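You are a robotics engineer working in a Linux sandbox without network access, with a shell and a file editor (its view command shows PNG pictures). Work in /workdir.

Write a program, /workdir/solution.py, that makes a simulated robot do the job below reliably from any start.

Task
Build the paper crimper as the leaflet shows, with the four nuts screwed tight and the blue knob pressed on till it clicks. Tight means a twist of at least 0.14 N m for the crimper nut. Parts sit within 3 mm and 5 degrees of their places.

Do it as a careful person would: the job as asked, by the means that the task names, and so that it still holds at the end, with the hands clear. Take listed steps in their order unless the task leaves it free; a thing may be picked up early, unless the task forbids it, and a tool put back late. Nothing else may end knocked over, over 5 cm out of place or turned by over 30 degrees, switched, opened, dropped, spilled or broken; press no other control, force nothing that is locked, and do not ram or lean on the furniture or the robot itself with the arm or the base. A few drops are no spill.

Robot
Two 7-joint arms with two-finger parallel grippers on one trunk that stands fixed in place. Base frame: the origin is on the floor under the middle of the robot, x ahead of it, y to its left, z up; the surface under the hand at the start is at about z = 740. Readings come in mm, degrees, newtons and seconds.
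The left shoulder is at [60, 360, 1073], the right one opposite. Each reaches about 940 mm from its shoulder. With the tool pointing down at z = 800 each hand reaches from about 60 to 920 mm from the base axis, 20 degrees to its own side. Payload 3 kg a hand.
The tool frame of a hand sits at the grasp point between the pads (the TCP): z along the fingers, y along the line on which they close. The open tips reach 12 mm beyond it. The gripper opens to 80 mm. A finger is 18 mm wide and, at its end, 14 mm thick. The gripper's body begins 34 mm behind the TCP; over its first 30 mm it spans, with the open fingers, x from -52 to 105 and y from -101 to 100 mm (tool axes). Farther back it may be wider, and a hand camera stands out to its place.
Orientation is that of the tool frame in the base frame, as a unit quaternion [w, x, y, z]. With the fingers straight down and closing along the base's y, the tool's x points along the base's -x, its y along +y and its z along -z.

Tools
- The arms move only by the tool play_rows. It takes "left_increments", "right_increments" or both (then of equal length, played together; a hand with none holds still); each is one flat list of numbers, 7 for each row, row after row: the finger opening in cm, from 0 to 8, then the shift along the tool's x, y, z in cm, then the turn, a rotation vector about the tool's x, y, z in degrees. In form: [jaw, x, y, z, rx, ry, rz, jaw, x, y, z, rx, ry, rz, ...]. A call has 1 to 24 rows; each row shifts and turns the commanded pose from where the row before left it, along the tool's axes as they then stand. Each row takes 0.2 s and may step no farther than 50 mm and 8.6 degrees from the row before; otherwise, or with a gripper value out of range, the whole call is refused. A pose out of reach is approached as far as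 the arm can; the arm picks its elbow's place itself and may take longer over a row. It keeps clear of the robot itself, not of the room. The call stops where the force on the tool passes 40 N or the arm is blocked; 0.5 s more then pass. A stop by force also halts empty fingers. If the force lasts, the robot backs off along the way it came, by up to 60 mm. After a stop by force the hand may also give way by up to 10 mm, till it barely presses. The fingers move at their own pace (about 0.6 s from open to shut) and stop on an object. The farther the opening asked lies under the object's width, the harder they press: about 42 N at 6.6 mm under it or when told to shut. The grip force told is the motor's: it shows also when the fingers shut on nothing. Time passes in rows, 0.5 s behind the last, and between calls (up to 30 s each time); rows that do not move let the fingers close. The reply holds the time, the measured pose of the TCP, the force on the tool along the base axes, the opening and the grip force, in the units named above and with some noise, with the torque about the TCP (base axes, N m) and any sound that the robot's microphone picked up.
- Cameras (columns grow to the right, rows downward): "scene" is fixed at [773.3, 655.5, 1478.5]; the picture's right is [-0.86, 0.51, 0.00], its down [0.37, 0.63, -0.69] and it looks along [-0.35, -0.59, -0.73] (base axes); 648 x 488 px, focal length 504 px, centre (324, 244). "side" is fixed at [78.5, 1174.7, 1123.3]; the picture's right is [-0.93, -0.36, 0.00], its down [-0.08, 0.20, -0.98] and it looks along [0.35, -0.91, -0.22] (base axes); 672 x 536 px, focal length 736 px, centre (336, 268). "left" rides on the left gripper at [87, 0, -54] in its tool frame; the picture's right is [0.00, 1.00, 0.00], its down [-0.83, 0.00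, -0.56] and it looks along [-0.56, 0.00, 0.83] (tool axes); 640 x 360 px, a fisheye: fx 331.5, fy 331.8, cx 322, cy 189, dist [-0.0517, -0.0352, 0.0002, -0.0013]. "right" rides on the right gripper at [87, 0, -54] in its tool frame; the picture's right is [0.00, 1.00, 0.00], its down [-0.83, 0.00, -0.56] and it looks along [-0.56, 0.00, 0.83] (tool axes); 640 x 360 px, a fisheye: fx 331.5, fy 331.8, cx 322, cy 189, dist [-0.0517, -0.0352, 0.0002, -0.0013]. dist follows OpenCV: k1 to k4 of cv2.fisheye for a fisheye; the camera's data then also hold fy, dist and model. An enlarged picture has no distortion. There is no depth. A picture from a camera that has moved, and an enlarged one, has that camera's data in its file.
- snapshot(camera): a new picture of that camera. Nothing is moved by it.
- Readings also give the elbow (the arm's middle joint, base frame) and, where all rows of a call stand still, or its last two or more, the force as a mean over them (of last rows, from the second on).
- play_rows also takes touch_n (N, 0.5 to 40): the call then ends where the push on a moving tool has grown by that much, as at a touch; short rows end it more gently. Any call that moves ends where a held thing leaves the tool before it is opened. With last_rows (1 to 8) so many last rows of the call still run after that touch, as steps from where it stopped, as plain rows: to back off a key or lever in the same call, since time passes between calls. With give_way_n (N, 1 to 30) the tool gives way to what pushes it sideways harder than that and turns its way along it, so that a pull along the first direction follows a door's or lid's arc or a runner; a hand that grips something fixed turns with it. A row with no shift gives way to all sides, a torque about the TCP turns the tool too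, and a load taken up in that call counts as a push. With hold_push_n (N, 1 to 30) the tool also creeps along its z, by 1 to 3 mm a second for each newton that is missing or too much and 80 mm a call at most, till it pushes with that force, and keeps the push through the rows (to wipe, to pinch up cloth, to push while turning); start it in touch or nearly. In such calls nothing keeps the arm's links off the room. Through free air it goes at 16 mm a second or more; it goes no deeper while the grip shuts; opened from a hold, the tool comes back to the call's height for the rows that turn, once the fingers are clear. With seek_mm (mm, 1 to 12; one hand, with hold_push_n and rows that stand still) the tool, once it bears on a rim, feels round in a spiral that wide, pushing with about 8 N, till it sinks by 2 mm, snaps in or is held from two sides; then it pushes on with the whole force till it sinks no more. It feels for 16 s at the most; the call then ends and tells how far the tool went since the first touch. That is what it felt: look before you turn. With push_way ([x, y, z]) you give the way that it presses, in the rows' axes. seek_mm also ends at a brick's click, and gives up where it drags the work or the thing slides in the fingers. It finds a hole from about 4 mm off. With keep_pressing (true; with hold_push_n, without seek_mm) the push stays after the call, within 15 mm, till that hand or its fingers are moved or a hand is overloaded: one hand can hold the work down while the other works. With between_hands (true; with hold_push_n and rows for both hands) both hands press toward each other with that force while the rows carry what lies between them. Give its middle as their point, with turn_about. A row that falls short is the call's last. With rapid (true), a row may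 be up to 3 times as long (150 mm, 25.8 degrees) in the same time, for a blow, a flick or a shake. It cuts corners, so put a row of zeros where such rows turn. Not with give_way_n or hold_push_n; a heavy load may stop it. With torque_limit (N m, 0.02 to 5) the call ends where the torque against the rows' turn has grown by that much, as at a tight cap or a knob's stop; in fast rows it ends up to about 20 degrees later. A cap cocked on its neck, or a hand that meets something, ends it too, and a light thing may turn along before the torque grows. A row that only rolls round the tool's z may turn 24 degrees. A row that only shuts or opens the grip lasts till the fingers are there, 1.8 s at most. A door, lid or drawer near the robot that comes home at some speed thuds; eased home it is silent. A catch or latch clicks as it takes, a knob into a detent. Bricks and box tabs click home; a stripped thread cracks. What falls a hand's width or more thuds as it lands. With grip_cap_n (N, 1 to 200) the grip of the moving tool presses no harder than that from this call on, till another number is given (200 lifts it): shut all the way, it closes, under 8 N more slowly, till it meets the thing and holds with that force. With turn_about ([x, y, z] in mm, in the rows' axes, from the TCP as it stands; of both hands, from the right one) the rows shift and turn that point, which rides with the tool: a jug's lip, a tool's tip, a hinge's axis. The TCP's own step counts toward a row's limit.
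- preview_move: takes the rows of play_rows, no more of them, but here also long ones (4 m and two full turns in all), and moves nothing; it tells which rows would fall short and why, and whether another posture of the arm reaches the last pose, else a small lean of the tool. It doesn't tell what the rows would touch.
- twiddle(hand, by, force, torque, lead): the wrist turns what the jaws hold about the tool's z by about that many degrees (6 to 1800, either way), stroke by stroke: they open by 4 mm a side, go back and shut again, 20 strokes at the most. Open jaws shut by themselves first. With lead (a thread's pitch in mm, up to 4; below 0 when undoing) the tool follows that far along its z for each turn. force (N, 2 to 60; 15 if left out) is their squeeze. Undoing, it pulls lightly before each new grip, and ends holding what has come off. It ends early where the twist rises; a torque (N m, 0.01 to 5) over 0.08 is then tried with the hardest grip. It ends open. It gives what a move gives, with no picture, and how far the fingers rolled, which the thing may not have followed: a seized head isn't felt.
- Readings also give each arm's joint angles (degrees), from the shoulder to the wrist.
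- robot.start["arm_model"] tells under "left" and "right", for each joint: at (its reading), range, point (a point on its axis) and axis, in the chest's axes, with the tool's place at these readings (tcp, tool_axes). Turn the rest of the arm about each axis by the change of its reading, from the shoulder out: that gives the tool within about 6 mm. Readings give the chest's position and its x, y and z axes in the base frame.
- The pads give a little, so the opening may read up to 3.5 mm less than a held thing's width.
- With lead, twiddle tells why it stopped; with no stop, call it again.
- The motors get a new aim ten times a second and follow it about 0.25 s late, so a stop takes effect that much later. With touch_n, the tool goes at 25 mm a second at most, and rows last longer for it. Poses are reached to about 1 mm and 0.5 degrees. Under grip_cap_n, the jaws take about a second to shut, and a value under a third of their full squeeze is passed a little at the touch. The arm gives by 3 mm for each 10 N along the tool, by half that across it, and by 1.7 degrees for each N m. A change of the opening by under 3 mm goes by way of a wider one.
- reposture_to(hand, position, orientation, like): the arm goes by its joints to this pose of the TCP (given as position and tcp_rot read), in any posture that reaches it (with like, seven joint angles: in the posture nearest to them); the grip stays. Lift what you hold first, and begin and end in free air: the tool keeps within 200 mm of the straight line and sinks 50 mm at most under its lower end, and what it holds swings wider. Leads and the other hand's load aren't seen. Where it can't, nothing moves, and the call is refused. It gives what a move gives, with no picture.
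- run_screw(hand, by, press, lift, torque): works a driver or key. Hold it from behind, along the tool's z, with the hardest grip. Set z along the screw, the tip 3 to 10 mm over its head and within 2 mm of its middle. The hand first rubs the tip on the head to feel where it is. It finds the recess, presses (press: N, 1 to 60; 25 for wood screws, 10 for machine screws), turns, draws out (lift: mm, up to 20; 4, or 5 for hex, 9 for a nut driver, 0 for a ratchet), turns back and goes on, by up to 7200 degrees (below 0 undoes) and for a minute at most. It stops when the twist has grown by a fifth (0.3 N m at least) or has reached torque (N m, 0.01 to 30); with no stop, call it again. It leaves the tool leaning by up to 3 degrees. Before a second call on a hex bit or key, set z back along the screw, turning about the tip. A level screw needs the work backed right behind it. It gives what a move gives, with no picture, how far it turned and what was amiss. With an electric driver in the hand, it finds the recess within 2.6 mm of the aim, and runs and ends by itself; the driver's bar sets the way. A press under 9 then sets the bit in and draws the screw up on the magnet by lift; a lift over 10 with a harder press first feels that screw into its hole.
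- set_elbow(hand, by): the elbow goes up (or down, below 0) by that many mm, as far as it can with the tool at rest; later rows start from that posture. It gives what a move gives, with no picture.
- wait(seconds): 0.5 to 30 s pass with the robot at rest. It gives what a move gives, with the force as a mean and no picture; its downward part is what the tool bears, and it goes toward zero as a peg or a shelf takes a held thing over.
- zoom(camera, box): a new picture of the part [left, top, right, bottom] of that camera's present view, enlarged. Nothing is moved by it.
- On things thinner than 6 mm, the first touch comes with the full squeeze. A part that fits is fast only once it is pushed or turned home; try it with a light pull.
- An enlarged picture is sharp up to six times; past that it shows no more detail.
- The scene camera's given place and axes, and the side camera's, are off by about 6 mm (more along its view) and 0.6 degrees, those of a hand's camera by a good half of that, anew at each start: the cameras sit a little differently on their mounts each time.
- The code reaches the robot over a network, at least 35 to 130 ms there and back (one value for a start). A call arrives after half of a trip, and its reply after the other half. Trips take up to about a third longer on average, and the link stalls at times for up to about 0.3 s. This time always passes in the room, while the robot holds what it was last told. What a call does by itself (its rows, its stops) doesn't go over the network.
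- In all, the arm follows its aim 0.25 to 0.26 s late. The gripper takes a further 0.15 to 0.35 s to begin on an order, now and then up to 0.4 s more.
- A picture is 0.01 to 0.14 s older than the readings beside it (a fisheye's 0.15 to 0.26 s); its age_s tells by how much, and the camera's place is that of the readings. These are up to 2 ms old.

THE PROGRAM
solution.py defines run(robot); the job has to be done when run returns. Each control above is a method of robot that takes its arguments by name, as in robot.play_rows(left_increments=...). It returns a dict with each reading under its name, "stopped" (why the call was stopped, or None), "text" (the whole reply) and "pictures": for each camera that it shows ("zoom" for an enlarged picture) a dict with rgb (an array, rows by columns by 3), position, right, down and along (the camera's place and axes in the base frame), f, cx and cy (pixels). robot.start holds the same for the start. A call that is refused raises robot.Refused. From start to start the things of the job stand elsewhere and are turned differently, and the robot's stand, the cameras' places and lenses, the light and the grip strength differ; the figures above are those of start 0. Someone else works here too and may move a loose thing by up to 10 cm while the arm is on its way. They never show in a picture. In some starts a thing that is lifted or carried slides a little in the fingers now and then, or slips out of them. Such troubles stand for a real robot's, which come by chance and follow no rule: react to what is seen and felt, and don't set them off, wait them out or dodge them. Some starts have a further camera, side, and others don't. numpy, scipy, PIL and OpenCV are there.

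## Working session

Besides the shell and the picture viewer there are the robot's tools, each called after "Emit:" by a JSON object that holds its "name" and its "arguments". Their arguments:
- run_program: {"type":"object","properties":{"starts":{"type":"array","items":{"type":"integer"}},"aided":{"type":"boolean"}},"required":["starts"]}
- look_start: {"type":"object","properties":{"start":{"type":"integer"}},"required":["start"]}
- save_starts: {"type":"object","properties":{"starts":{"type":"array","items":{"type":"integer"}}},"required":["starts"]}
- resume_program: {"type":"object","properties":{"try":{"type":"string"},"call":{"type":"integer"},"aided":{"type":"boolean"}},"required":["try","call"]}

Start 0 reads:
t: 0.0
left_position: [451.2, 296.8, 1004.5]
left_tcp_rot: [0.0, 0.0, 1.0, 0.0]
left_force: [0.0, -0.1, -0.3]
left_wrist_torque: [-0.03, 0.04, 0.0]
left_finger_gap: 79.8
left_grasp_force: 0.0
left_joint angles: [4.4, -21.3, 4.8, 151.6, 2.3, 49.7, 7.4]
left_elbow: [19.8, 356.7, 1395.7]
right_position: [569.7, -139.9, 1041.5]
right_tcp_rot: [0.0, 0.0, 1.0, 0.0]
right_force: [0.5, 0.3, -0.2]
right_wrist_torque: [0.03, 0.02, 0.0]
right_finger_gap: 79.9
right_grasp_force: 0.0
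right_joint angles: [18.7, 2.9, 4.7, 119.4, -0.3, 57.6, 23.5]
right_elbow: [152.1, -322.3, 1384.9]
chest position: [-0.1, -0.0, 1073.1]
chest axes: [[1.0, 0.0004, 0.0], [-0.0004, 1.0, 0.0], [0.0, 0.0, 1.0]]
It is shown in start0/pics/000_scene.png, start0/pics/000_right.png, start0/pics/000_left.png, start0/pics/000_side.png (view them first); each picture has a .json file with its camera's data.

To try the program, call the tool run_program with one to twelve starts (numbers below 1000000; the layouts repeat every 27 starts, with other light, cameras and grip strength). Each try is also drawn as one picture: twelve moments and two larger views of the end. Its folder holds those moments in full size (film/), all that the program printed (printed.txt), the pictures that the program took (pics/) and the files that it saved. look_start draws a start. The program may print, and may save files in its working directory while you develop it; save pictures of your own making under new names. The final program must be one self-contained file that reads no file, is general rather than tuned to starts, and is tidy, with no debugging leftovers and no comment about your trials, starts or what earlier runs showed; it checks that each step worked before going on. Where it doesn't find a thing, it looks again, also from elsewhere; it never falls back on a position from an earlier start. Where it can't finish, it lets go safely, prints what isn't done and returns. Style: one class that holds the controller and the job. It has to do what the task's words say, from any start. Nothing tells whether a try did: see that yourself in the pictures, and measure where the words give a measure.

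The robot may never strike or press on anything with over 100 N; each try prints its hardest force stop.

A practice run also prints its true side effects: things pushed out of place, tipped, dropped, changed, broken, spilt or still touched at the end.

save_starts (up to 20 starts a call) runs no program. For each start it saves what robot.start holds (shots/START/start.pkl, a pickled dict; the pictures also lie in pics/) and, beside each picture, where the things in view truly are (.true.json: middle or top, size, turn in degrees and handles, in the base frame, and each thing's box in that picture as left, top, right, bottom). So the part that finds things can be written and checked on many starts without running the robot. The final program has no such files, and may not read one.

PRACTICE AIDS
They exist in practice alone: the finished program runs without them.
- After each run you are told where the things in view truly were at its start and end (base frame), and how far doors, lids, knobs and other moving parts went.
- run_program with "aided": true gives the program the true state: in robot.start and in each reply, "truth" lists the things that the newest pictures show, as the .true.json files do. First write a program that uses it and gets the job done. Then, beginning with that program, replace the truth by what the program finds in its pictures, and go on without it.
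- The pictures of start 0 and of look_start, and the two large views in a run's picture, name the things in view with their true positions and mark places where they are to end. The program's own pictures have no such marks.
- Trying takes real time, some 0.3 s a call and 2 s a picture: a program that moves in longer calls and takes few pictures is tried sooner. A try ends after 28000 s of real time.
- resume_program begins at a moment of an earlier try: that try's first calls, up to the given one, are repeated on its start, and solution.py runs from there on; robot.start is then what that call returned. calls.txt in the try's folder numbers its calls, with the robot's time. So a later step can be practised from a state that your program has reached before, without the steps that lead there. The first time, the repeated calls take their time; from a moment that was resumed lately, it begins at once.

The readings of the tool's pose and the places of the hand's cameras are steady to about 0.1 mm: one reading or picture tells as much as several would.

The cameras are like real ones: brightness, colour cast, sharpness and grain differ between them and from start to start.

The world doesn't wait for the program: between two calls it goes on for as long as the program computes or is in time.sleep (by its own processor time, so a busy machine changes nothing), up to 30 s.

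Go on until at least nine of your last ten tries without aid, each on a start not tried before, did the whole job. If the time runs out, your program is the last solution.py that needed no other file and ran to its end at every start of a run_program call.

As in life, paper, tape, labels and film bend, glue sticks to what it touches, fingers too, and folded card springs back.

```bash
cd /workdir; ls -laR . | head -50; cat start0/pics/*.json; nproc; free -g; python3 -c "import cv2, scipy, numpy; print(cv2.__version__, scipy.__version__, numpy.__version__)"; pip list 2>/dev/null
```

```text
.:
total 16
drwxr-xr-x  4 agent agent 4096 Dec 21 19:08 .
drwxr-xr-x 22 root  root  4096 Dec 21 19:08 ..
drwxr-xr-x  2 agent agent 4096 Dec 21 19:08 pics
drwxr-xr-x  3 agent agent 4096 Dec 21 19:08 start0

./pics:
total 8
drwxr-xr-x 2 agent agent 4096 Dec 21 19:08 .
drwxr-xr-x 4 agent agent 4096 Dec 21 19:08 ..

./start0:
total 12
drwxr-xr-x 3 agent agent 4096 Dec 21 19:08 .
drwxr-xr-x 4 agent agent 4096 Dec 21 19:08 ..
drwxr-xr-x 2 agent agent 4096 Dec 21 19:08 pics

./start0/pics:
total 1556
drwxr-xr-x 2 agent agent   4096 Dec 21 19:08 .
drwxr-xr-x 3 agent agent   4096 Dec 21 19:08 ..
-rw-r--r-- 1 agent agent    269 Jan  1  1970 000_left.json
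-rw-r--r-- 1 agent agent 311998 Jan  1  1970 000_left.png
-rw-r--r-- 1 agent agent    272 Jan  1  1970 000_right.json
-rw-r--r-- 1 agent agent 297388 Jan  1  1970 000_right.png
-rw-r--r-- 1 agent agent    196 Jan  1  1970 000_scene.json
-rw-r--r-- 1 agent agent 475927 Jan  1  1970 000_scene.png
-rw-r--r-- 1 agent agent    195 Jan  1  1970 000_side.json
-rw-r--r-- 1 agent agent 471421 Jan  1  1970 000_side.png
{"position": [364.9, 298.4, 1058.8], "right": [-0.0002, 1.0, 0.0002], "down": [0.8268, -0.0, 0.5625], "along": [0.5625, 0.0003, -0.8268], "f": 331.5, "cx": 322.0, "cy": 189.0, "fy": 331.8, "dist": [-0.0517, -0.0352, 0.0002, -0.0013], "model": "fisheye", "age_s": 0.185}{"position": [484.1, -139.9, 1095.9], "right": [-0.0002, 1.0, 0.0002], "down": [0.8267, 0.0001, 0.5627], "along": [0.5627, 0.0002, -0.8267], "f": 331.5, "cx": 322.0, "cy": 189.0, "fy": 331.8, "dist": [-0.0517, -0.0352, 0.0002, -0.0013], "model": "fisheye", "age_s": 0.249}{"position": [773.3, 655.5, 1478.5], "right": [-0.8582, 0.5133, 0.0], "down": [0.3739, 0.6251, -0.6852], "along": [-0.3517, -0.5881, -0.7283], "f": 503.7, "cx": 324.0, "cy": 244.0, "age_s": 0.109}{"position": [78.5, 1174.7, 1123.3], "right": [-0.9323, -0.3616, 0.0], "down": [-0.078, 0.201, -0.9765], "along": [0.3531, -0.9104, -0.2156], "f": 736.3, "cx": 336.0, "cy": 268.0, "age_s": 0.122}2
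               total        used        free      shared  buff/cache   available
Mem:               3           0           3           0           0           3
Swap:              0           0           0
4.12.0 1.16.1 2.3.5
```

View /workdir/start0/pics/000_scene.png

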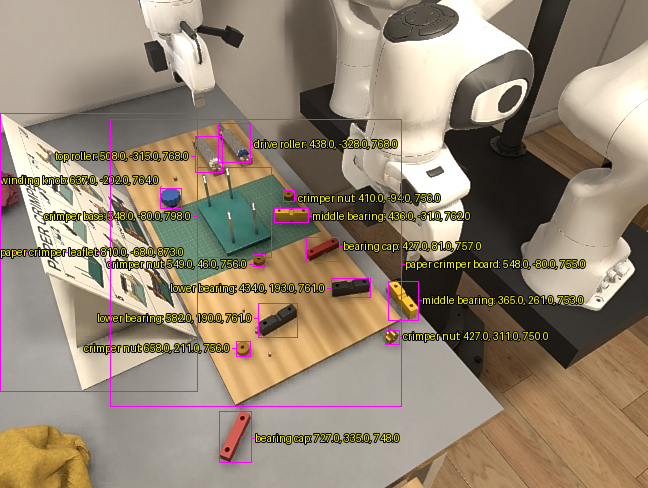

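View /workdir/start0/pics/000_right.png

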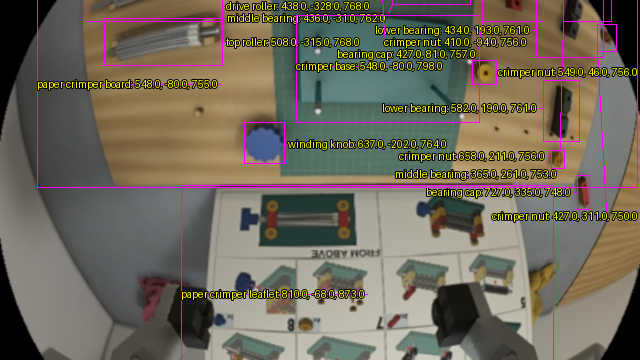

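View /workdir/start0/pics/000_left.png

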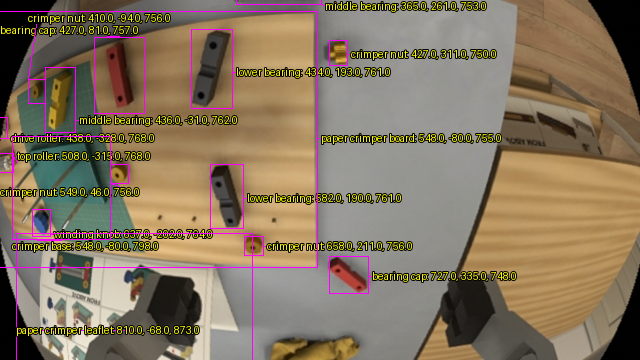

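View /workdir/start0/pics/000_side.png

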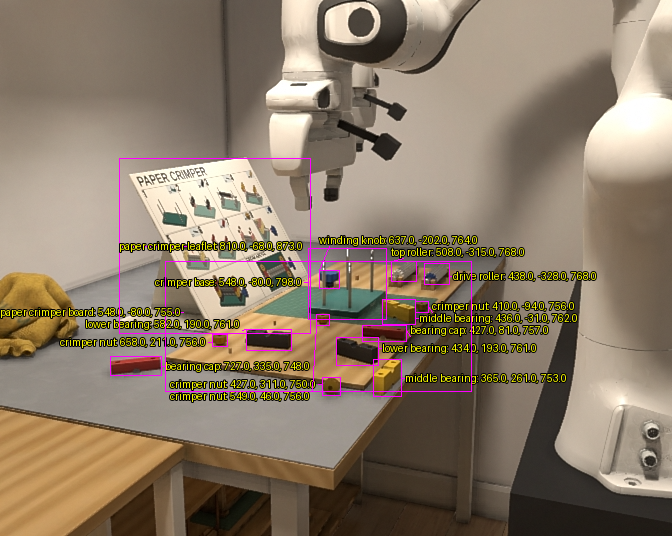

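Emit:
{"name": "save_starts", "arguments": {"starts": [0,1,2,3,4,5,6,7,8,9,10,11,12,13,14,15,16,17,18,19]}}

```text
shots/0: start.pkl, pics/000_scene.true.json, pics/000_right.true.json, pics/000_left.true.json, pics/000_side.true.json
shots/1: start.pkl, pics/000_scene.true.json, pics/000_right.true.json, pics/000_left.true.json, pics/000_side.true.json
shots/2: start.pkl, pics/000_scene.true.json, pics/000_right.true.json, pics/000_left.true.json, pics/000_side.true.json
shots/3: start.pkl, pics/000_scene.true.json, pics/000_right.true.json, pics/000_left.true.json, pics/000_side.true.json
shots/4: start.pkl, pics/000_scene.true.json, pics/000_right.true.json, pics/000_left.true.json, pics/000_side.true.json
shots/5: start.pkl, pics/000_scene.true.json, pics/000_right.true.json, pics/000_left.true.json, pics/000_side.true.json
shots/6: start.pkl, pics/000_scene.true.json, pics/000_right.true.json, pics/000_left.true.json, pics/000_side.true.json
shots/7: start.pkl, pics/000_scene.true.json, pics/000_right.true.json, pics/000_left.true.json, pics/000_side.true.json
shots/8: start.pkl, pics/000_scene.true.json, pics/000_right.true.json, pics/000_left.true.json, pics/000_side.true.json
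shots/9: start.pkl, pics/000_scene.true.json, pics/000_right.true.json, pics/000_left.true.json, pics/000_side.true.json
shots/10: start.pkl, pics/000_scene.true.json, pics/000_right.true.json, pics/000_left.true.json, pics/000_side.true.json
shots/11: start.pkl, pics/000_scene.true.json, pics/000_right.true.json, pics/000_left.true.json, pics/000_side.true.json
shots/12: start.pkl, pics/000_scene.true.json, pics/000_right.true.json, pics/000_left.true.json, pics/000_side.true.json
shots/13: start.pkl, pics/000_scene.true.json, pics/000_right.true.json, pics/000_left.true.json, pics/000_side.true.json
shots/14: start.pkl, pics/000_scene.true.json, pics/000_right.true.json, pics/000_left.true.json, pics/000_side.true.json
shots/15: start.pkl, pics/000_scene.true.json, pics/000_right.true.json, pics/000_left.true.json, pics/000_side.true.json
shots/16: start.pkl, pics/000_scene.true.json, pics/000_right.true.json, pics/000_left.true.json, pics/000_side.true.json
shots/17: start.pkl, pics/000_scene.true.json, pics/000_right.true.json, pics/000_left.true.json, pics/000_side.true.json
shots/18: start.pkl, pics/000_scene.true.json, pics/000_right.true.json, pics/000_left.true.json, pics/000_side.true.json
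shots/19: start.pkl, pics/000_scene.true.json, pics/000_right.true.json, pics/000_left.true.json, pics/000_side.true.json
```

```bash
cd /workdir; ls -R shots | head -40; cat shots/0/pics/*scene.true.json
```

```text
shots:
0
1
10
11
12
13
14
15
16
17
18
19
2
3
4
5
6
7
8
9

shots/0:
pics
start.pkl

shots/0/pics:
000_left.json
000_left.png
000_left.true.json
000_right.json
000_right.png
000_right.true.json
000_scene.json
000_scene.png
000_scene.true.json
000_side.json
000_side.png
000_side.true.json

{"time_s": 0.0, "things": [{"name": "lower bearing", "centre": [434.0, 193.0, 761.0], "size": [16.0, 70.0, 24.0], "yaw": 70.0, "tilt": 0, "foot_top_z": [749.0, 773.0], "box": [331, 278, 370, 297]}, {"name": "lower bearing", "centre": [582.0, 190.0, 761.0], "size": [16.0, 70.0, 24.0], "yaw": 96.0, "tilt": 0, "foot_top_z": [749.0, 773.0], "box": [258, 303, 297, 337]}, {"name": "drive roller", "centre": [438.0, -328.0, 768.0], "size": [26.0, 26.0, 174.0], "yaw": -177.0, "tilt": 90, "foot_top_z": [755.0, 781.0], "box": [218, 123, 250, 162]}, {"name": "middle bearing", "centre": [436.0, -31.0, 762.0], "size": [16.0, 70.0, 27.0], "yaw": -120.0, "tilt": 0, "foot_top_z": [749.0, 776.0], "box": [274, 208, 308, 222]}, {"name": "middle bearing", "centre": [365.0, 261.0, 753.0], "size": [16.0, 70.0, 27.0], "yaw": 177.0, "tilt": 0, "foot_top_z": [740.0, 767.0], "box": [388, 281, 418, 320]}, {"name": "top roller", "centre": [508.0, -315.0, 768.0], "size": [26.0, 26.0, 148.0], "yaw": -179.0, "tilt": 90, "foot_top_z": [755.0, 781.0], "box": [195, 136, 222, 172]}, {"name": "bearing cap", "centre": [427.0, 81.0, 757.0], "size": [16.0, 70.0, 16.0], "yaw": 93.0, "tilt": 0, "foot_top_z": [749.0, 765.0], "box": [306, 237, 339, 261]}, {"name": "bearing cap", "centre": [727.0, 335.0, 748.0], "size":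 [16.0, 70.0, 16.0], "yaw": 130.0, "tilt": 0, "foot_top_z": [740.0, 756.0], "box": [219, 411, 251, 462]}, {"name": "crimper nut", "centre": [658.0, 211.0, 756.0], "size": [22.0, 22.0, 15.0], "yaw": -2.0, "tilt": 0, "foot_top_z": [749.0, 764.0], "box": [236, 341, 250, 356]}, {"name": "crimper nut", "centre": [427.0, 311.0, 750.0], "size": [22.0, 22.0, 15.0], "yaw": 7.0, "tilt": 90, "foot_top_z": [736.0, 765.0], "box": [385, 330, 399, 344]}, {"name": "crimper nut", "centre": [549.0, 46.0, 756.0], "size": [22.0, 22.0, 15.0], "yaw": -175.0, "tilt": 0, "foot_top_z": [749.0, 764.0], "box": [253, 254, 265, 266]}, {"name": "crimper nut", "centre": [410.0, -94.0, 756.0], "size": [22.0, 22.0, 15.0], "yaw": 179.0, "tilt": 0, "foot_top_z": [749.0, 764.0], "box": [283, 190, 294, 201]}, {"name": "winding knob", "centre": [637.0, -202.0, 764.0], "size": [41.0, 41.0, 31.0], "yaw": -59.0, "tilt": 0, "foot_top_z": [749.0, 780.0], "box": [160, 188, 181, 208]}, {"name": "crimper base", "centre": [548.0, -80.0, 798.0], "size": [164.0, 96.0, 98.0], "yaw": -90.0, "tilt": 0, "foot_top_z": [749.0, 847.0], "box": [197, 167, 271, 257]}, {"name": "paper crimper board", "centre": [548.0, -80.0, 755.0], "size": [740.0, 320.0, 30.0], "yaw": -90.0, "tilt": 0, "foot_top_z": [740.0, 770.0], "box": [110, 119, 401, 406]}, {"name": "paper crimper leaflet", "centre": [810.0, -68.0, 873.0], "size": [420.0, 193.0, 265.0], "yaw": -90.0, "tilt": 0, "foot_top_z": [740.0, 1005.0], "box": [0, 113, 197, 391]}]}
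```

Emit:
{"name": "save_starts", "arguments": {"starts": [20,21,22,23,24,25,26,27,28,29,30,31,32,33,34,35,36,37,38,39]}}

```text
shots/20: start.pkl, pics/000_scene.true.json, pics/000_right.true.json, pics/000_left.true.json, pics/000_side.true.json
shots/21: start.pkl, pics/000_scene.true.json, pics/000_right.true.json, pics/000_left.true.json, pics/000_side.true.json
shots/22: start.pkl, pics/000_scene.true.json, pics/000_right.true.json, pics/000_left.true.json, pics/000_side.true.json
shots/23: start.pkl, pics/000_scene.true.json, pics/000_right.true.json, pics/000_left.true.json, pics/000_side.true.json
shots/24: start.pkl, pics/000_scene.true.json, pics/000_right.true.json, pics/000_left.true.json, pics/000_side.true.json
shots/25: start.pkl, pics/000_scene.true.json, pics/000_right.true.json, pics/000_left.true.json, pics/000_side.true.json
shots/26: start.pkl, pics/000_scene.true.json, pics/000_right.true.json, pics/000_left.true.json, pics/000_side.true.json
shots/27: start.pkl, pics/000_scene.true.json, pics/000_right.true.json, pics/000_left.true.json, pics/000_side.true.json
shots/28: start.pkl, pics/000_scene.true.json, pics/000_right.true.json, pics/000_left.true.json, pics/000_side.true.json
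shots/29: start.pkl, pics/000_scene.true.json, pics/000_right.true.json, pics/000_left.true.json, pics/000_side.true.json
shots/30: start.pkl, pics/000_scene.true.json, pics/000_right.true.json, pics/000_left.true.json, pics/000_side.true.json
shots/31: start.pkl, pics/000_scene.true.json, pics/000_right.true.json, pics/000_left.true.json, pics/000_side.true.json
shots/32: start.pkl, pics/000_scene.true.json, pics/000_right.true.json, pics/000_left.true.json, pics/000_side.true.json
shots/33: start.pkl, pics/000_scene.true.json, pics/000_right.true.json, pics/000_left.true.json, pics/000_side.true.json
shots/34: start.pkl, pics/000_scene.true.json, pics/000_right.true.json, pics/000_left.true.json, pics/000_side.true.json
shots/35: start.pkl, pics/000_scene.true.json, pics/000_right.true.json, pics/000_left.true.json, pics/000_side.true.json
shots/36: start.pkl, pics/000_scene.true.json, pics/000_right.true.json, pics/000_left.true.json, pics/000_side.true.json
shots/37: start.pkl, pics/000_scene.true.json, pics/000_right.true.json, pics/000_left.true.json, pics/000_side.true.json
shots/38: start.pkl, pics/000_scene.true.json, pics/000_right.true.json, pics/000_left.true.json, pics/000_side.true.json
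shots/39: start.pkl, pics/000_scene.true.json, pics/000_right.true.json, pics/000_left.true.json, pics/000_side.true.json
```

```bash
cd /workdir; cat > show_truth.py <<'E'
import json,sys,pickle
for s in range(int(sys.argv[1]),int(sys.argv[2])):
    T={}
    for c in ['scene','left','right','side']:
        try: d=json.load(open(f'shots/{s}/pics/000_{c}.true.json'))
        except: continue
        for t in d['things']: T[(t['name'],tuple(t['centre']))]=t
    print('START',s)
    for k,t in sorted(T.items()):
        print('  ',t['name'],t['centre'],t['size'],t['yaw'],t['tilt'],t['foot_top_z'],{a:b for a,b in t.items() if a not in('name','centre','size','yaw','tilt','foot_top_z','box')} or '')
E
python3 show_truth.py 0 8; python3 -c "
import pickle
d=pickle.load(open('shots/0/start.pkl','rb'))
for k,v in d.items():
    if k!='pictures': print(k,repr(v))
for k,v in d['pictures'].items(): print(k,{a:(b if a!='rgb' else b.shape) for a,b in v.items()})
"
```

```text
START 0
   bearing cap [427.0, 81.0, 757.0] [16.0, 70.0, 16.0] 93.0 0 [749.0, 765.0] 
   bearing cap [727.0, 335.0, 748.0] [16.0, 70.0, 16.0] 130.0 0 [740.0, 756.0] 
   crimper base [548.0, -80.0, 798.0] [164.0, 96.0, 98.0] -90.0 0 [749.0, 847.0] 
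   crimper nut [410.0, -94.0, 756.0] [22.0, 22.0, 15.0] 179.0 0 [749.0, 764.0] 
   crimper nut [427.0, 311.0, 750.0] [22.0, 22.0, 15.0] 7.0 90 [736.0, 765.0] 
   crimper nut [549.0, 46.0, 756.0] [22.0, 22.0, 15.0] -175.0 0 [749.0, 764.0] 
   crimper nut [658.0, 211.0, 756.0] [22.0, 22.0, 15.0] -2.0 0 [749.0, 764.0] 
   drive roller [438.0, -328.0, 768.0] [26.0, 26.0, 174.0] -177.0 90 [755.0, 781.0] 
   lower bearing [434.0, 193.0, 761.0] [16.0, 70.0, 24.0] 70.0 0 [749.0, 773.0] 
   lower bearing [582.0, 190.0, 761.0] [16.0, 70.0, 24.0] 96.0 0 [749.0, 773.0] 
   middle bearing [365.0, 261.0, 753.0] [16.0, 70.0, 27.0] 177.0 0 [740.0, 767.0] 
   middle bearing [436.0, -31.0, 762.0] [16.0, 70.0, 27.0] -120.0 0 [749.0, 776.0] 
   paper crimper board [548.0, -80.0, 755.0] [740.0, 320.0, 30.0] -90.0 0 [740.0, 770.0] 
   paper crimper leaflet [810.0, -68.0, 873.0] [420.0, 193.0, 265.0] -90.0 0 [740.0, 1005.0] 
   top roller [508.0, -315.0, 768.0] [26.0, 26.0, 148.0] -179.0 90 [755.0, 781.0] 
   winding knob [637.0, -202.0, 764.0] [41.0, 41.0, 31.0] -59.0 0 [749.0, 780.0] 
START 1
   bearing cap [416.0, 211.0, 757.0] [16.0, 70.0, 16.0] -61.0 0 [749.0, 765.0] 
   bearing cap [644.0, 467.0, 748.0] [16.0, 70.0, 16.0] 97.0 0 [740.0, 756.0] 
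   crimper base [548.0, 20.0, 798.0] [164.0, 96.0, 98.0] -90.0 0 [749.0, 847.0] 
   crimper nut [417.0, 440.0, 747.0] [22.0, 22.0, 15.0] 99.0 0 [740.0, 755.0] 
   crimper nut [420.0, 319.0, 756.0] [22.0, 22.0, 15.0] 174.0 0 [749.0, 764.0] 
   crimper nut [508.0, 341.0, 756.0] [22.0, 22.0, 15.0] -135.0 0 [749.0, 764.0] 
   crimper nut [532.0, 419.0, 747.0] [22.0, 22.0, 15.0] 79.0 0 [740.0, 755.0] 
   drive roller [438.0, -228.0, 768.0] [26.0, 26.0, 174.0] -177.0 90 [755.0, 781.0] 
   lower bearing [434.0, -52.0, 761.0] [16.0, 70.0, 24.0] -84.0 0 [749.0, 773.0] 
   lower bearing [703.0, 328.0, 761.0] [16.0, 70.0, 24.0] 113.0 0 [749.0, 773.0] 
   middle bearing [448.0, 87.0, 762.0] [16.0, 70.0, 27.0] 105.0 0 [749.0, 776.0] 
   middle bearing [670.0, 196.0, 762.0] [16.0, 70.0, 27.0] -16.0 0 [749.0, 776.0] 
   paper crimper board [548.0, 20.0, 755.0] [740.0, 320.0, 30.0] -90.0 0 [740.0, 770.0] 
   paper crimper leaflet [814.0, 32.0, 873.0] [420.0, 193.0, 265.0] -90.0 0 [740.0, 1005.0] 
   top roller [508.0, -215.0, 768.0] [26.0, 26.0, 148.0] -179.0 90 [755.0, 781.0] 
   winding knob [638.0, -61.0, 764.0] [41.0, 41.0, 31.0] -49.0 0 [749.0, 780.0] 
START 2
   bearing cap [370.0, 218.0, 757.0] [16.0, 70.0, 16.0] 139.0 0 [749.0, 765.0] 
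   bearing cap [450.0, 177.0, 757.0] [16.0, 70.0, 16.0] 167.0 0 [749.0, 765.0] 
   crimper base [498.0, -30.0, 798.0] [164.0, 96.0, 98.0] -90.0 0 [749.0, 847.0] 
   crimper nut [343.0, 27.0, 756.0] [22.0, 22.0, 15.0] -137.0 0 [749.0, 764.0] 
   crimper nut [500.0, 80.0, 756.0] [22.0, 22.0, 15.0] -100.0 0 [749.0, 764.0] 
   crimper nut [628.0, -17.0, 756.0] [22.0, 22.0, 15.0] 95.0 0 [749.0, 764.0] 
   crimper nut [736.0, 233.0, 747.0] [22.0, 22.0, 15.0] 1.0 0 [740.0, 755.0] 
   drive roller [388.0, -278.0, 768.0] [26.0, 26.0, 174.0] -177.0 90 [755.0, 781.0] 
   lower bearing [440.0, 434.0, 752.0] [16.0, 70.0, 24.0] 101.0 0 [740.0, 764.0] 
   lower bearing [586.0, 166.0, 761.0] [16.0, 70.0, 24.0] -118.0 0 [749.0, 773.0] 
   middle bearing [538.0, 439.0, 753.0] [16.0, 70.0, 27.0] -118.0 0 [740.0, 767.0] 
   middle bearing [607.0, 373.0, 753.0] [16.0, 70.0, 27.0] -83.0 0 [740.0, 767.0] 
   paper crimper board [498.0, -30.0, 755.0] [740.0, 320.0, 30.0] -90.0 0 [740.0, 770.0] 
   paper crimper leaflet [758.0, -30.0, 873.0] [420.0, 193.0, 265.0] -90.0 0 [740.0, 1005.0] 
   top roller [458.0, -265.0, 768.0] [26.0, 26.0, 148.0] -179.0 90 [755.0, 781.0] 
   winding knob [415.0, -72.0, 764.0] [41.0, 41.0, 31.0] 85.0 0 [749.0, 780.0] 
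START 3
   bearing cap [444.0, 413.0, 748.0] [16.0, 70.0, 16.0] -21.0 0 [740.0, 756.0] 
   bearing cap [456.0, 206.0, 757.0] [16.0, 70.0, 16.0] -127.0 0 [749.0, 765.0] 
   crimper base [448.0, -30.0, 798.0] [164.0, 96.0, 98.0] -90.0 0 [749.0, 847.0] 
   crimper nut [326.0, 46.0, 756.0] [22.0, 22.0, 15.0] 79.0 0 [749.0, 764.0] 
   crimper nut [341.0, 113.0, 756.0] [22.0, 22.0, 15.0] -24.0 0 [749.0, 764.0] 
   crimper nut [569.0, 210.0, 756.0] [22.0, 22.0, 15.0] 135.0 0 [749.0, 764.0] 
   crimper nut [602.0, 336.0, 756.0] [22.0, 22.0, 15.0] 74.0 0 [749.0, 764.0] 
   drive roller [338.0, -278.0, 768.0] [26.0, 26.0, 174.0] -177.0 90 [755.0, 781.0] 
   lower bearing [358.0, 398.0, 752.0] [16.0, 70.0, 24.0] -32.0 0 [740.0, 764.0] 
   lower bearing [563.0, 60.0, 761.0] [16.0, 70.0, 24.0] 142.0 0 [749.0, 773.0] 
   middle bearing [256.0, 158.0, 748.0] [16.0, 70.0, 27.0] 33.0 90 [740.0, 756.0] 
   middle bearing [499.0, 343.0, 761.0] [16.0, 70.0, 27.0] 178.0 13 [740.0, 782.0] 
   paper crimper board [448.0, -30.0, 755.0] [740.0, 320.0, 30.0] -90.0 0 [740.0, 770.0] 
   paper crimper leaflet [716.0, -33.0, 873.0] [420.0, 193.0, 265.0] -89.0 0 [740.0, 1005.0] 
   top roller [408.0, -265.0, 768.0] [26.0, 26.0, 148.0] -179.0 90 [755.0, 781.0] 
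   winding knob [568.0, -108.0, 764.0] [41.0, 41.0, 31.0] -116.0 0 [749.0, 780.0] 
START 4
   bearing cap [669.0, 6.0, 757.0] [16.0, 70.0, 16.0] -155.0 0 [749.0, 765.0] 
   bearing cap [760.0, 309.0, 748.0] [16.0, 70.0, 16.0] 101.0 0 [740.0, 756.0] 
   crimper base [548.0, -80.0, 798.0] [164.0, 96.0, 98.0] -90.0 0 [749.0, 847.0] 
   crimper nut [363.0, 125.0, 747.0] [22.0, 22.0, 15.0] -67.0 0 [740.0, 755.0] 
   crimper nut [377.0, 5.0, 747.0] [22.0, 22.0, 15.0] -14.0 0 [740.0, 755.0] 
   crimper nut [504.0, 64.0, 756.0] [22.0, 22.0, 15.0] -62.0 0 [749.0, 764.0] 
   crimper nut [526.0, 281.0, 756.0] [22.0, 22.0, 15.0] -8.0 0 [749.0, 764.0] 
   drive roller [438.0, -328.0, 768.0] [26.0, 26.0, 174.0] -177.0 90 [755.0, 781.0] 
   lower bearing [529.0, 121.0, 761.0] [16.0, 70.0, 24.0] 95.0 0 [749.0, 773.0] 
   lower bearing [700.0, 218.0, 761.0] [16.0, 70.0, 24.0] -34.0 0 [749.0, 773.0] 
   middle bearing [442.0, 73.0, 762.0] [16.0, 70.0, 27.0] -117.0 0 [749.0, 776.0] 
   middle bearing [605.0, 277.0, 762.0] [16.0, 70.0, 27.0] -81.0 0 [749.0, 776.0] 
   paper crimper board [548.0, -80.0, 755.0] [740.0, 320.0, 30.0] -90.0 0 [740.0, 770.0] 
   paper crimper leaflet [808.0, -80.0, 873.0] [420.0, 193.0, 265.0] -90.0 0 [740.0, 1005.0] 
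   top roller [508.0, -315.0, 768.0] [26.0, 26.0, 148.0] -179.0 90 [755.0, 781.0] 
   winding knob [627.0, -318.0, 764.0] [41.0, 41.0, 31.0] 50.0 0 [749.0, 780.0] 
START 5
   bearing cap [495.0, 358.0, 748.0] [16.0, 70.0, 16.0] 53.0 0 [740.0, 756.0] 
   bearing cap [556.0, 55.0, 757.0] [16.0, 70.0, 16.0] 111.0 0 [749.0, 765.0] 
   crimper base [548.0, -80.0, 798.0] [164.0, 96.0, 98.0] -90.0 0 [749.0, 847.0] 
   crimper nut [452.0, 219.0, 756.0] [22.0, 22.0, 15.0] 75.0 0 [749.0, 764.0] 
   crimper nut [509.0, 193.0, 756.0] [22.0, 22.0, 15.0] 101.0 0 [749.0, 764.0] 
   crimper nut [673.0, 175.0, 756.0] [22.0, 22.0, 15.0] 96.0 0 [749.0, 764.0] 
   crimper nut [689.0, 272.0, 756.0] [22.0, 22.0, 15.0] 164.0 0 [749.0, 764.0] 
   drive roller [438.0, -328.0, 768.0] [26.0, 26.0, 174.0] -178.0 90 [755.0, 781.0] 
   lower bearing [375.0, 308.0, 752.0] [16.0, 70.0, 24.0] -28.0 0 [740.0, 764.0] 
   lower bearing [594.0, 326.0, 748.0] [16.0, 70.0, 24.0] 106.0 90 [740.0, 756.0] 
   middle bearing [408.0, 7.0, 762.0] [16.0, 70.0, 27.0] 148.0 0 [749.0, 776.0] 
   middle bearing [591.0, 141.0, 762.0] [16.0, 70.0, 27.0] -51.0 0 [749.0, 776.0] 
   paper crimper board [548.0, -80.0, 755.0] [740.0, 320.0, 30.0] -90.0 0 [740.0, 770.0] 
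   paper crimper leaflet [815.0, -41.0, 873.0] [420.0, 193.0, 265.0] -90.0 0 [740.0, 1005.0] 
   top roller [508.0, -315.0, 768.0] [26.0, 26.0, 148.0] -179.0 90 [755.0, 781.0] 
   winding knob [432.0, -175.0, 764.0] [41.0, 41.0, 31.0] -49.0 0 [749.0, 780.0] 
START 6
   bearing cap [508.0, -10.0, 757.0] [16.0, 70.0, 16.0] -90.0 0 [749.0, 765.0] 
   bearing cap [705.0, -73.0, 757.0] [16.0, 70.0, 16.0] -104.0 0 [749.0, 765.0] 
   crimper base [598.0, -180.0, 798.0] [164.0, 96.0, 98.0] -90.0 0 [749.0, 847.0] 
   crimper nut [414.0, -109.0, 747.0] [22.0, 22.0, 15.0] 102.0 0 [740.0, 755.0] 
   crimper nut [502.0, 234.0, 747.0] [22.0, 22.0, 15.0] 51.0 0 [740.0, 755.0] 
   crimper nut [507.0, 170.0, 756.0] [22.0, 22.0, 15.0] 14.0 0 [749.0, 764.0] 
   crimper nut [636.0, 84.0, 756.0] [22.0, 22.0, 15.0] 116.0 0 [749.0, 764.0] 
   drive roller [488.0, -428.0, 768.0] [26.0, 26.0, 174.0] -178.0 90 [755.0, 781.0] 
   lower bearing [677.0, 200.0, 759.0] [16.0, 70.0, 24.0] 49.0 15 [740.0, 778.0] 
   lower bearing [734.0, 12.0, 761.0] [16.0, 70.0, 24.0] 10.0 0 [749.0, 773.0] 
   middle bearing [501.0, -94.0, 762.0] [16.0, 70.0, 27.0] 92.0 0 [749.0, 776.0] 
   middle bearing [566.0, 171.0, 762.0] [16.0, 70.0, 27.0] -41.0 0 [749.0, 776.0] 
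   paper crimper board [598.0, -180.0, 755.0] [740.0, 320.0, 30.0] -90.0 0 [740.0, 770.0] 
   paper crimper leaflet [866.0, -217.0, 873.0] [420.0, 193.0, 265.0] -90.0 0 [740.0, 1005.0] 
   top roller [558.0, -415.0, 768.0] [26.0, 26.0, 148.0] -179.0 90 [755.0, 781.0] 
   winding knob [485.0, -250.0, 764.0] [41.0, 41.0, 31.0] 100.0 0 [749.0, 780.0] 
START 7
   bearing cap [314.0, 10.0, 757.0] [16.0, 70.0, 16.0] -109.0 0 [749.0, 765.0] 
   bearing cap [537.0, 67.0, 757.0] [16.0, 70.0, 16.0] -153.0 0 [749.0, 765.0] 
   crimper base [448.0, -30.0, 798.0] [164.0, 96.0, 98.0] -90.0 0 [749.0, 847.0] 
   crimper nut [266.0, 87.0, 747.0] [22.0, 22.0, 15.0] -103.0 0 [740.0, 755.0] 
   crimper nut [383.0, 349.0, 750.0] [22.0, 22.0, 15.0] -122.0 54 [734.0, 766.0] 
   crimper nut [466.0, -150.0, 756.0] [22.0, 22.0, 15.0] 99.0 0 [749.0, 764.0] 
   crimper nut [514.0, 412.0, 747.0] [22.0, 22.0, 15.0] 83.0 0 [740.0, 755.0] 
   drive roller [338.0, -278.0, 768.0] [26.0, 26.0, 174.0] -177.0 90 [755.0, 781.0] 
   lower bearing [317.0, -106.0, 761.0] [16.0, 70.0, 24.0] 64.0 0 [749.0, 773.0] 
   lower bearing [445.0, 127.0, 761.0] [16.0, 70.0, 24.0] -61.0 0 [749.0, 773.0] 
   middle bearing [309.0, 178.0, 762.0] [16.0, 70.0, 27.0] 23.0 0 [749.0, 776.0] 
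   middle bearing [384.0, 257.0, 762.0] [16.0, 70.0, 27.0] -77.0 0 [749.0, 776.0] 
   paper crimper board [448.0, -30.0, 755.0] [740.0, 320.0, 30.0] -90.0 0 [740.0, 770.0] 
   paper crimper leaflet [716.0, -51.0, 873.0] [420.0, 193.0, 265.0] -88.0 0 [740.0, 1005.0] 
   top roller [408.0, -265.0, 768.0] [26.0, 26.0, 148.0] -179.0 90 [755.0, 781.0] 
   winding knob [557.0, -17.0, 764.0] [41.0, 41.0, 31.0] 166.0 0 [749.0, 780.0] 
stopped None
text 't: 0.0\nleft_position: [451.2, 296.8, 1004.5]\nleft_tcp_rot: [0.0, 0.0, 1.0, 0.0]\nleft_force: [0.0, -0.1, -0.3]\nleft_wrist_torque: [-0.03, 0.04, 0.0]\nleft_finger_gap: 79.8\nleft_grasp_force: 0.0\nleft_joint angles: [4.4, -21.3, 4.8, 151.6, 2.3, 49.7, 7.4]\nleft_elbow: [19.8, 356.7, 1395.7]\nright_position: [569.7, -139.9, 1041.5]\nright_tcp_rot: [0.0, 0.0, 1.0, 0.0]\nright_force: [0.5, 0.3, -0.2]\nright_wrist_torque: [0.03, 0.02, 0.0]\nright_finger_gap: 79.9\nright_grasp_force: 0.0\nright_joint angles: [18.7, 2.9, 4.7, 119.4, -0.3, 57.6, 23.5]\nright_elbow: [152.1, -322.3, 1384.9]\nchest position: [-0.1, -0.0, 1073.1]\nchest axes: [[1.0, 0.0004, 0.0], [-0.0004, 1.0, 0.0], [0.0, 0.0, 1.0]]'
t 0.0
left_position [451.2, 296.8, 1004.5]
left_tcp_rot [0.0, 0.0, 1.0, 0.0]
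left_force [0.0, -0.1, -0.3]
left_wrist_torque [-0.03, 0.04, 0.0]
left_finger_gap 79.8
left_grasp_force 0.0
left_joint angles [4.4, -21.3, 4.8, 151.6, 2.3, 49.7, 7.4]
left_elbow [19.8, 356.7, 1395.7]
right_position [569.7, -139.9, 1041.5]
right_tcp_rot [0.0, 0.0, 1.0, 0.0]
right_force [0.5, 0.3, -0.2]
right_wrist_torque [0.03, 0.02, 0.0]
right_finger_gap 79.9
right_grasp_force 0.0
right_joint angles [18.7, 2.9, 4.7, 119.4, -0.3, 57.6, 23.5]
right_elbow [152.1, -322.3, 1384.9]
chest position [-0.1, -0.0, 1073.1]
chest axes [[1.0, 0.0004, 0.0], [-0.0004, 1.0, 0.0], [0.0, 0.0, 1.0]]
arm_model {'left': {'at': [4.38, -21.3, 4.84, 151.6, 2.3, 49.66, 7.43], 'range': [[-164.0, 164.0], [-99.0, 99.0], [-164.0, 164.0], [6.0, 174.0], [-164.0, 164.0], [-33.0, 179.0], [-209.0, 119.0]], 'point': [[60.0, 360.0, 0.0], [60.0, 360.0, 0.0], [-54.4, 368.8, 294.4], [21.4, 356.0, 324.3], [364.1, 308.1, 138.5], [364.1, 308.1, 138.5], [451.4, 296.8, 31.5]], 'axis': [[0.0, 0.0, -1.0], [0.0764, 0.9971, 0.0], [0.3621, -0.0278, -0.9317], [0.1546, 0.9875, 0.0307], [-0.7558, 0.0982, 0.6474], [0.1289, 0.9917, 0.0], [0.0001, 0.0, 1.0]], 'slides': [False, False, False, False, False, False, False], 'tcp': [451.4, 296.8, -68.5], 'tool_axes': [[-1.0, -0.0004, 0.0001], [-0.0004, 1.0, 0.0], [-0.0001, 0.0, -1.0]]}, 'right': {'at': [18.68, 2.93, 4.71, 119.45, -0.29, 57.63, 23.51], 'range': [[-164.0, 164.0], [-99.0, 99.0], [-164.0, 164.0], [6.0, 174.0], [-164.0, 164.0], [-33.0, 179.0], [-209.0, 119.0]], 'point': [[60.0, -360.0, 0.0], [60.0, -360.0, 0.0], [75.3, -354.8, 315.6], [150.9, -322.1, 311.4], [488.9, -175.4, 175.5], [488.9, -175.4, 175.5], [569.6, -140.2, 68.5]], 'axis': [[0.0, 0.0, 1.0], [-0.3202, 0.9473, 0.0], [0.0484, 0.0164, 0.9987], [-0.3968, 0.9179, 0.0042], [0.7744, 0.3372, -0.5353], [-0.3993, 0.9168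, 0.0], [0.0001, 0.0, -1.0]], 'slides': [False, False, False, False, False, False, False], 'tcp': [569.6, -140.2, -31.5], 'tool_axes': [[-1.0, -0.0004, -0.0001], [-0.0004, 1.0, 0.0], [0.0001, 0.0, -1.0]]}}
scene {'position': array([ 773.3,  655.5, 1478.5]), 'right': array([-0.8582,  0.5133,  0.    ]), 'down': array([ 0.3739,  0.6251, -0.6852]), 'along': array([-0.3517, -0.5881, -0.7283]), 'f': 503.7, 'cx': 324.0, 'cy': 244.0, 'age_s': 0.109, 'rgb': (488, 648, 3)}
right {'position': array([ 484.1, -139.9, 1095.9]), 'right': array([-2.e-04,  1.e+00,  2.e-04]), 'down': array([8.267e-01, 1.000e-04, 5.627e-01]), 'along': array([ 5.627e-01,  2.000e-04, -8.267e-01]), 'f': 331.5, 'cx': 322.0, 'cy': 189.0, 'fy': 331.8, 'dist': array([-0.0517, -0.0352,  0.0002, -0.0013]), 'model': 'fisheye', 'age_s': 0.249, 'rgb': (360, 640, 3)}
left {'position': array([ 364.9,  298.4, 1058.8]), 'right': array([-2.e-04,  1.e+00,  2.e-04]), 'down': array([ 0.8268, -0.    ,  0.5625]), 'along': array([ 5.625e-01,  3.000e-04, -8.268e-01]), 'f': 331.5, 'cx': 322.0, 'cy': 189.0, 'fy': 331.8, 'dist': array([-0.0517, -0.0352,  0.0002, -0.0013]), 'model': 'fisheye', 'age_s': 0.185, 'rgb': (360, 640, 3)}
side {'position': array([  78.5, 1174.7, 1123.3]), 'right': array([-0.9323, -0.3616,  0.    ]), 'down': array([-0.078 ,  0.201 , -0.9765]), 'along': array([ 0.3531, -0.9104, -0.2156]), 'f': 736.3, 'cx': 336.0, 'cy': 268.0, 'age_s': 0.122, 'rgb': (536, 672, 3)}
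```

```bash
cd /workdir; cat > tab.py <<'E'
import json,sys,pickle
for s in range(0,40):
    T={}
    cams=[]
    for c in ['scene','left','right','side']:
        try: d=json.load(open(f'shots/{s}/pics/000_{c}.true.json'))
        except: continue
        cams.append(c)
        for t in d['things']: T[(t['name'],tuple(t['centre']))]=t
    st=pickle.load(open(f'shots/{s}/start.pkl','rb'))
    b=[t for k,t in T.items() if t['name']=='crimper base'][0]
    lf=[t for k,t in T.items() if 'leaflet' in t['name']][0]
    print('START',s,len(cams),len(T),'base',b['centre'],b['yaw'],'leaf',lf['centre'],lf['yaw'],st['left_position'],st['right_position'],st['chest position'],st['pictures']['scene']['position'])
    print('      ',[(t['name'],t['centre'],t['yaw'],t['tilt']) for k,t in sorted(T.items()) if t['tilt'] and 'roller' not in t['name']], [t['name'] for t in T.values() if t['name'] not in ('bearing cap','crimper base','crimper nut','drive roller','lower bearing','middle bearing','paper crimper board','paper crimper leaflet','top roller','winding knob')] or '')
E
python3 tab.py
```

```text
START 0 4 16 base [548.0, -80.0, 798.0] -90.0 leaf [810.0, -68.0, 873.0] -90.0 [451.2, 296.8, 1004.5] [569.7, -139.9, 1041.5] [-0.1, -0.0, 1073.1] [ 773.3  655.5 1478.5]
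       [('crimper nut', [427.0, 311.0, 750.0], 7.0, 90)] 
START 1 4 16 base [548.0, 20.0, 798.0] -90.0 leaf [814.0, 32.0, 873.0] -90.0 [483.4, 447.8, 1075.5] [682.9, -110.6, 1058.7] [0.1, -0.1, 1073.1] [-127.1  931.  1664.3]
       [] 
START 2 4 16 base [498.0, -30.0, 798.0] -90.0 leaf [758.0, -30.0, 873.0] -90.0 [485.2, 382.1, 1053.2] [556.8, -5.6, 1007.1] [-0.0, 0.1, 1073.0] [ -47.1  617.8 1422.5]
       [] 
START 3 4 16 base [448.0, -30.0, 798.0] -90.0 leaf [716.0, -33.0, 873.0] -89.0 [371.2, 416.0, 999.6] [485.0, -12.0, 1025.5] [0.3, -0.1, 1073.0] [ 532.6  593.2 1605.2]
       [('middle bearing', [256.0, 158.0, 748.0], 33.0, 90), ('middle bearing', [499.0, 343.0, 761.0], 178.0, 13)] 
START 4 4 16 base [548.0, -80.0, 798.0] -90.0 leaf [808.0, -80.0, 873.0] -90.0 [439.6, 266.6, 1035.9] [529.4, -221.8, 1055.9] [0.1, 0.0, 1073.1] [  31.   965.5 1564.1]
       [] 
START 5 4 16 base [548.0, -80.0, 798.0] -90.0 leaf [815.0, -41.0, 873.0] -90.0 [509.5, 278.4, 1087.3] [679.4, -125.0, 1041.5] [-0.1, -0.3, 1073.0] [ 796.9  647.  1901.9]
       [('lower bearing', [594.0, 326.0, 748.0], 106.0, 90)] 
START 6 4 16 base [598.0, -180.0, 798.0] -90.0 leaf [866.0, -217.0, 873.0] -90.0 [593.1, 283.0, 1038.1] [588.4, -302.0, 1040.3] [-0.2, 0.0, 1072.9] [  32.4 -586.7 1456.5]
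       [('lower bearing', [677.0, 200.0, 759.0], 49.0, 15)] 
START 7 4 16 base [448.0, -30.0, 798.0] -90.0 leaf [716.0, -51.0, 873.0] -88.0 [565.8, 366.5, 1024.9] [578.1, -161.5, 1009.3] [-0.0, -0.1, 1072.9] [ 151.4  692.2 1534.8]
       [('crimper nut', [383.0, 349.0, 750.0], -122.0, 54)] 
START 8 4 16 base [648.0, -30.0, 798.0] -90.0 leaf [908.0, -30.0, 873.0] -90.0 [432.9, 343.3, 1098.4] [579.0, -126.4, 1055.2] [-0.1, -0.1, 1073.0] [ 771.5  756.5 1418.5]
       [] 
START 9 4 16 base [498.0, -180.0, 798.0] -90.0 leaf [764.0, -210.0, 873.0] -92.0 [606.9, 192.0, 997.2] [530.4, -320.9, 1006.7] [0.1, -0.0, 1073.0] [ 300.1  588.9 1498.5]
       [] 
START 10 4 16 base [448.0, -30.0, 798.0] -90.0 leaf [713.0, -62.0, 873.0] -89.0 [550.4, 393.3, 1013.0] [409.0, -35.9, 1056.5] [0.0, 0.1, 1073.1] [ 100.   638.3 1534.2]
       [('bearing cap', [435.0, 360.0, 754.0], -140.0, 10), ('middle bearing', [631.0, 252.0, 748.0], -159.0, 90)] 
START 11 4 16 base [448.0, -80.0, 798.0] -90.0 leaf [708.0, -80.0, 873.0] -90.0 [483.1, 240.0, 1074.9] [613.8, -186.2, 1063.3] [0.1, -0.2, 1073.0] [  47.6  759.8 1370.1]
       [('lower bearing', [277.0, 40.0, 758.0], 31.0, 16)] 
START 12 4 16 base [448.0, -30.0, 798.0] -90.0 leaf [708.0, -30.0, 873.0] -90.0 [397.4, 346.3, 1002.2] [612.1, -123.2, 1024.3] [-0.2, -0.0, 1073.2] [ 661.5  534.3 1589.7]
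       [('bearing cap', [270.0, 170.0, 748.0], 14.0, 90), ('middle bearing', [622.0, 301.0, 760.0], -56.0, 11)] 
START 13 4 16 base [448.0, -30.0, 798.0] -90.0 leaf [708.0, -30.0, 873.0] -90.0 [513.9, 305.2, 1004.2] [408.3, -42.5, 1071.6] [0.0, 0.1, 1073.1] [ 623.3 -458.7 1625. ]
       [('lower bearing', [562.0, 357.0, 758.0], 24.0, 10)] 
START 14 4 16 base [448.0, -30.0, 798.0] -90.0 leaf [716.0, -2.0, 873.0] -90.0 [602.0, 350.2, 1079.3] [625.1, -116.8, 1095.1] [-0.1, -0.1, 1072.9] [ 117.5  685.1 1536.8]
       [('middle bearing', [280.0, 93.0, 761.0], -62.0, 13)] 
START 15 4 16 base [448.0, -30.0, 798.0] -90.0 leaf [715.0, -22.0, 873.0] -89.0 [474.8, 205.5, 1028.4] [530.7, -253.9, 1033.5] [-0.1, 0.0, 1073.1] [  82.1  695.4 1519.8]
       [('middle bearing', [255.0, 290.0, 748.0], 116.0, 90)] 
START 16 4 16 base [448.0, -30.0, 798.0] -90.0 leaf [708.0, -30.0, 873.0] -90.0 [538.4, 437.1, 1034.7] [527.4, -81.0, 1003.6] [0.1, -0.1, 1073.1] [ 147.6  794.1 1377.4]
       [] 
START 17 4 16 base [598.0, -30.0, 798.0] -90.0 leaf [858.0, -30.0, 873.0] -90.0 [397.3, 349.2, 1056.1] [479.1, -76.8, 1021.9] [0.1, -0.1, 1072.9] [ 805.3  540.8 1609.5]
       [('lower bearing', [716.0, 366.0, 757.0], -164.0, 9)] 
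START 18 4 16 base [498.0, -30.0, 798.0] -90.0 leaf [758.0, -30.0, 873.0] -90.0 [439.4, 355.3, 1054.0] [481.2, -63.0, 1019.9] [0.2, -0.0, 1073.0] [ 674.1  682.3 1435.2]
       [('bearing cap', [314.0, -26.0, 748.0], 47.0, 90), ('lower bearing', [522.0, 377.0, 748.0], 47.0, 90)] 
START 19 4 16 base [548.0, -180.0, 798.0] -90.0 leaf [812.0, -181.0, 873.0] -91.0 [407.6, 48.8, 1090.9] [523.3, -367.3, 1000.4] [0.5, -0.0, 1073.1] [ 553.3  388.1 1637.9]
       [('lower bearing', [447.0, 210.0, 757.0], -130.0, 11), ('middle bearing', [383.0, -98.0, 761.0], 140.0, 13), ('middle bearing', [720.0, 129.0, 760.0], 64.0, 12)] 
START 20 4 16 base [498.0, -80.0, 798.0] -90.0 leaf [758.0, -80.0, 873.0] -90.0 [471.7, 253.0, 1055.7] [551.9, -183.6, 1003.3] [-0.0, -0.1, 1073.2] [ 874.   588.6 1417.7]
       [('lower bearing', [326.0, -55.0, 758.0], 137.0, 13)] 
START 21 4 16 base [448.0, -80.0, 798.0] -90.0 leaf [708.0, -80.0, 873.0] -90.0 [448.1, 281.8, 1069.8] [498.1, -173.6, 1096.1] [-0.1, -0.0, 1072.9] [ 608.4  811.8 1798.2]
       [('middle bearing', [249.0, 209.0, 748.0], -8.0, 90)] 
START 22 4 16 base [498.0, -130.0, 798.0] -90.0 leaf [758.0, -130.0, 873.0] -90.0 [494.2, 166.1, 991.2] [507.2, -250.5, 1053.4] [-0.1, 0.0, 1073.1] [ 228.2  701.2 1904.6]
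       [('lower bearing', [499.0, 246.0, 760.0], -2.0, 14)] 
START 23 4 16 base [598.0, -130.0, 798.0] -90.0 leaf [861.0, -77.0, 873.0] -90.0 [643.7, 260.0, 1075.9] [497.3, -177.6, 994.1] [0.2, -0.0, 1072.9] [ 749.9 -564.9 1625.7]
       [] 
START 24 4 16 base [498.0, -130.0, 798.0] -90.0 leaf [760.0, -121.0, 873.0] -89.0 [531.2, 200.8, 999.5] [563.2, -292.2, 1003.1] [-0.0, -0.1, 1072.9] [  85.2  652.4 1438.4]
       [('bearing cap', [334.0, 136.0, 756.0], -42.0, 17)] 
START 25 4 16 base [598.0, -130.0, 798.0] -90.0 leaf [866.0, -121.0, 873.0] -88.0 [604.4, 129.6, 1040.6] [618.1, -310.0, 1084.6] [-0.1, 0.0, 1073.0] [ 112.5  604.3 1434.3]
       [('bearing cap', [422.0, 34.0, 753.0], 149.0, 13)] 
START 26 4 16 base [498.0, -130.0, 798.0] -90.0 leaf [762.0, -109.0, 873.0] -91.0 [497.2, 216.9, 1045.1] [520.7, -320.7, 1050.8] [0.0, 0.0, 1072.8] [ 732.   753.7 1744.7]
       [] 
START 27 4 16 base [548.0, -80.0, 798.0] -90.0 leaf [810.0, -68.0, 873.0] -90.0 [478.8, 274.3, 1062.4] [491.7, -158.3, 1017.1] [-0.2, 0.0, 1073.1] [ 784.6  676.8 1444.1]
       [('crimper nut', [427.0, 311.0, 750.0], 7.0, 90)] Traceback (most recent call last):
  File "/workdir/tab.py", line 12, in <module>
    lf=[t for k,t in T.items() if 'leaflet' in t['name']][0]
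       ~~~~~~~~~~~~~~~~~~~~~~~~~~~~~~~~~~~~~~~~~~~~~~~~~~^^^
IndexError: list index out of range
```

```bash
cd /workdir; cat > mont.py <<'E'
import sys,cv2,numpy as np
def mont(files,cols,out,scale=1):
    ims=[cv2.imread(f) if isinstance(f,str) else f for f in files]
    ims=[i for i in ims if i is not None]
    if scale!=1: ims=[cv2.resize(i,None,fx=scale,fy=scale,interpolation=cv2.INTER_AREA if scale<1 else cv2.INTER_CUBIC) for i in ims]
    h=max(i.shape[0] for i in ims);w=max(i.shape[1] for i in ims)
    rows=(len(ims)+cols-1)//cols
    M=np.zeros((rows*h,cols*w,3),np.uint8)
    for k,i in enumerate(ims):
        M[k//cols*h:k//cols*h+i.shape[0],k%cols*w:k%cols*w+i.shape[1]]=i
    cv2.imwrite(out,M)
if __name__=='__main__':
    mont(sys.argv[4:],int(sys.argv[2]),sys.argv[1],float(sys.argv[3]))
E
mkdir -p v; python3 mont.py v/a.png 3 1 $(for i in 1 2 3 4 5 6 7 8 9; do echo shots/$i/pics/000_scene.png; done)
```

```text
(no output)
```

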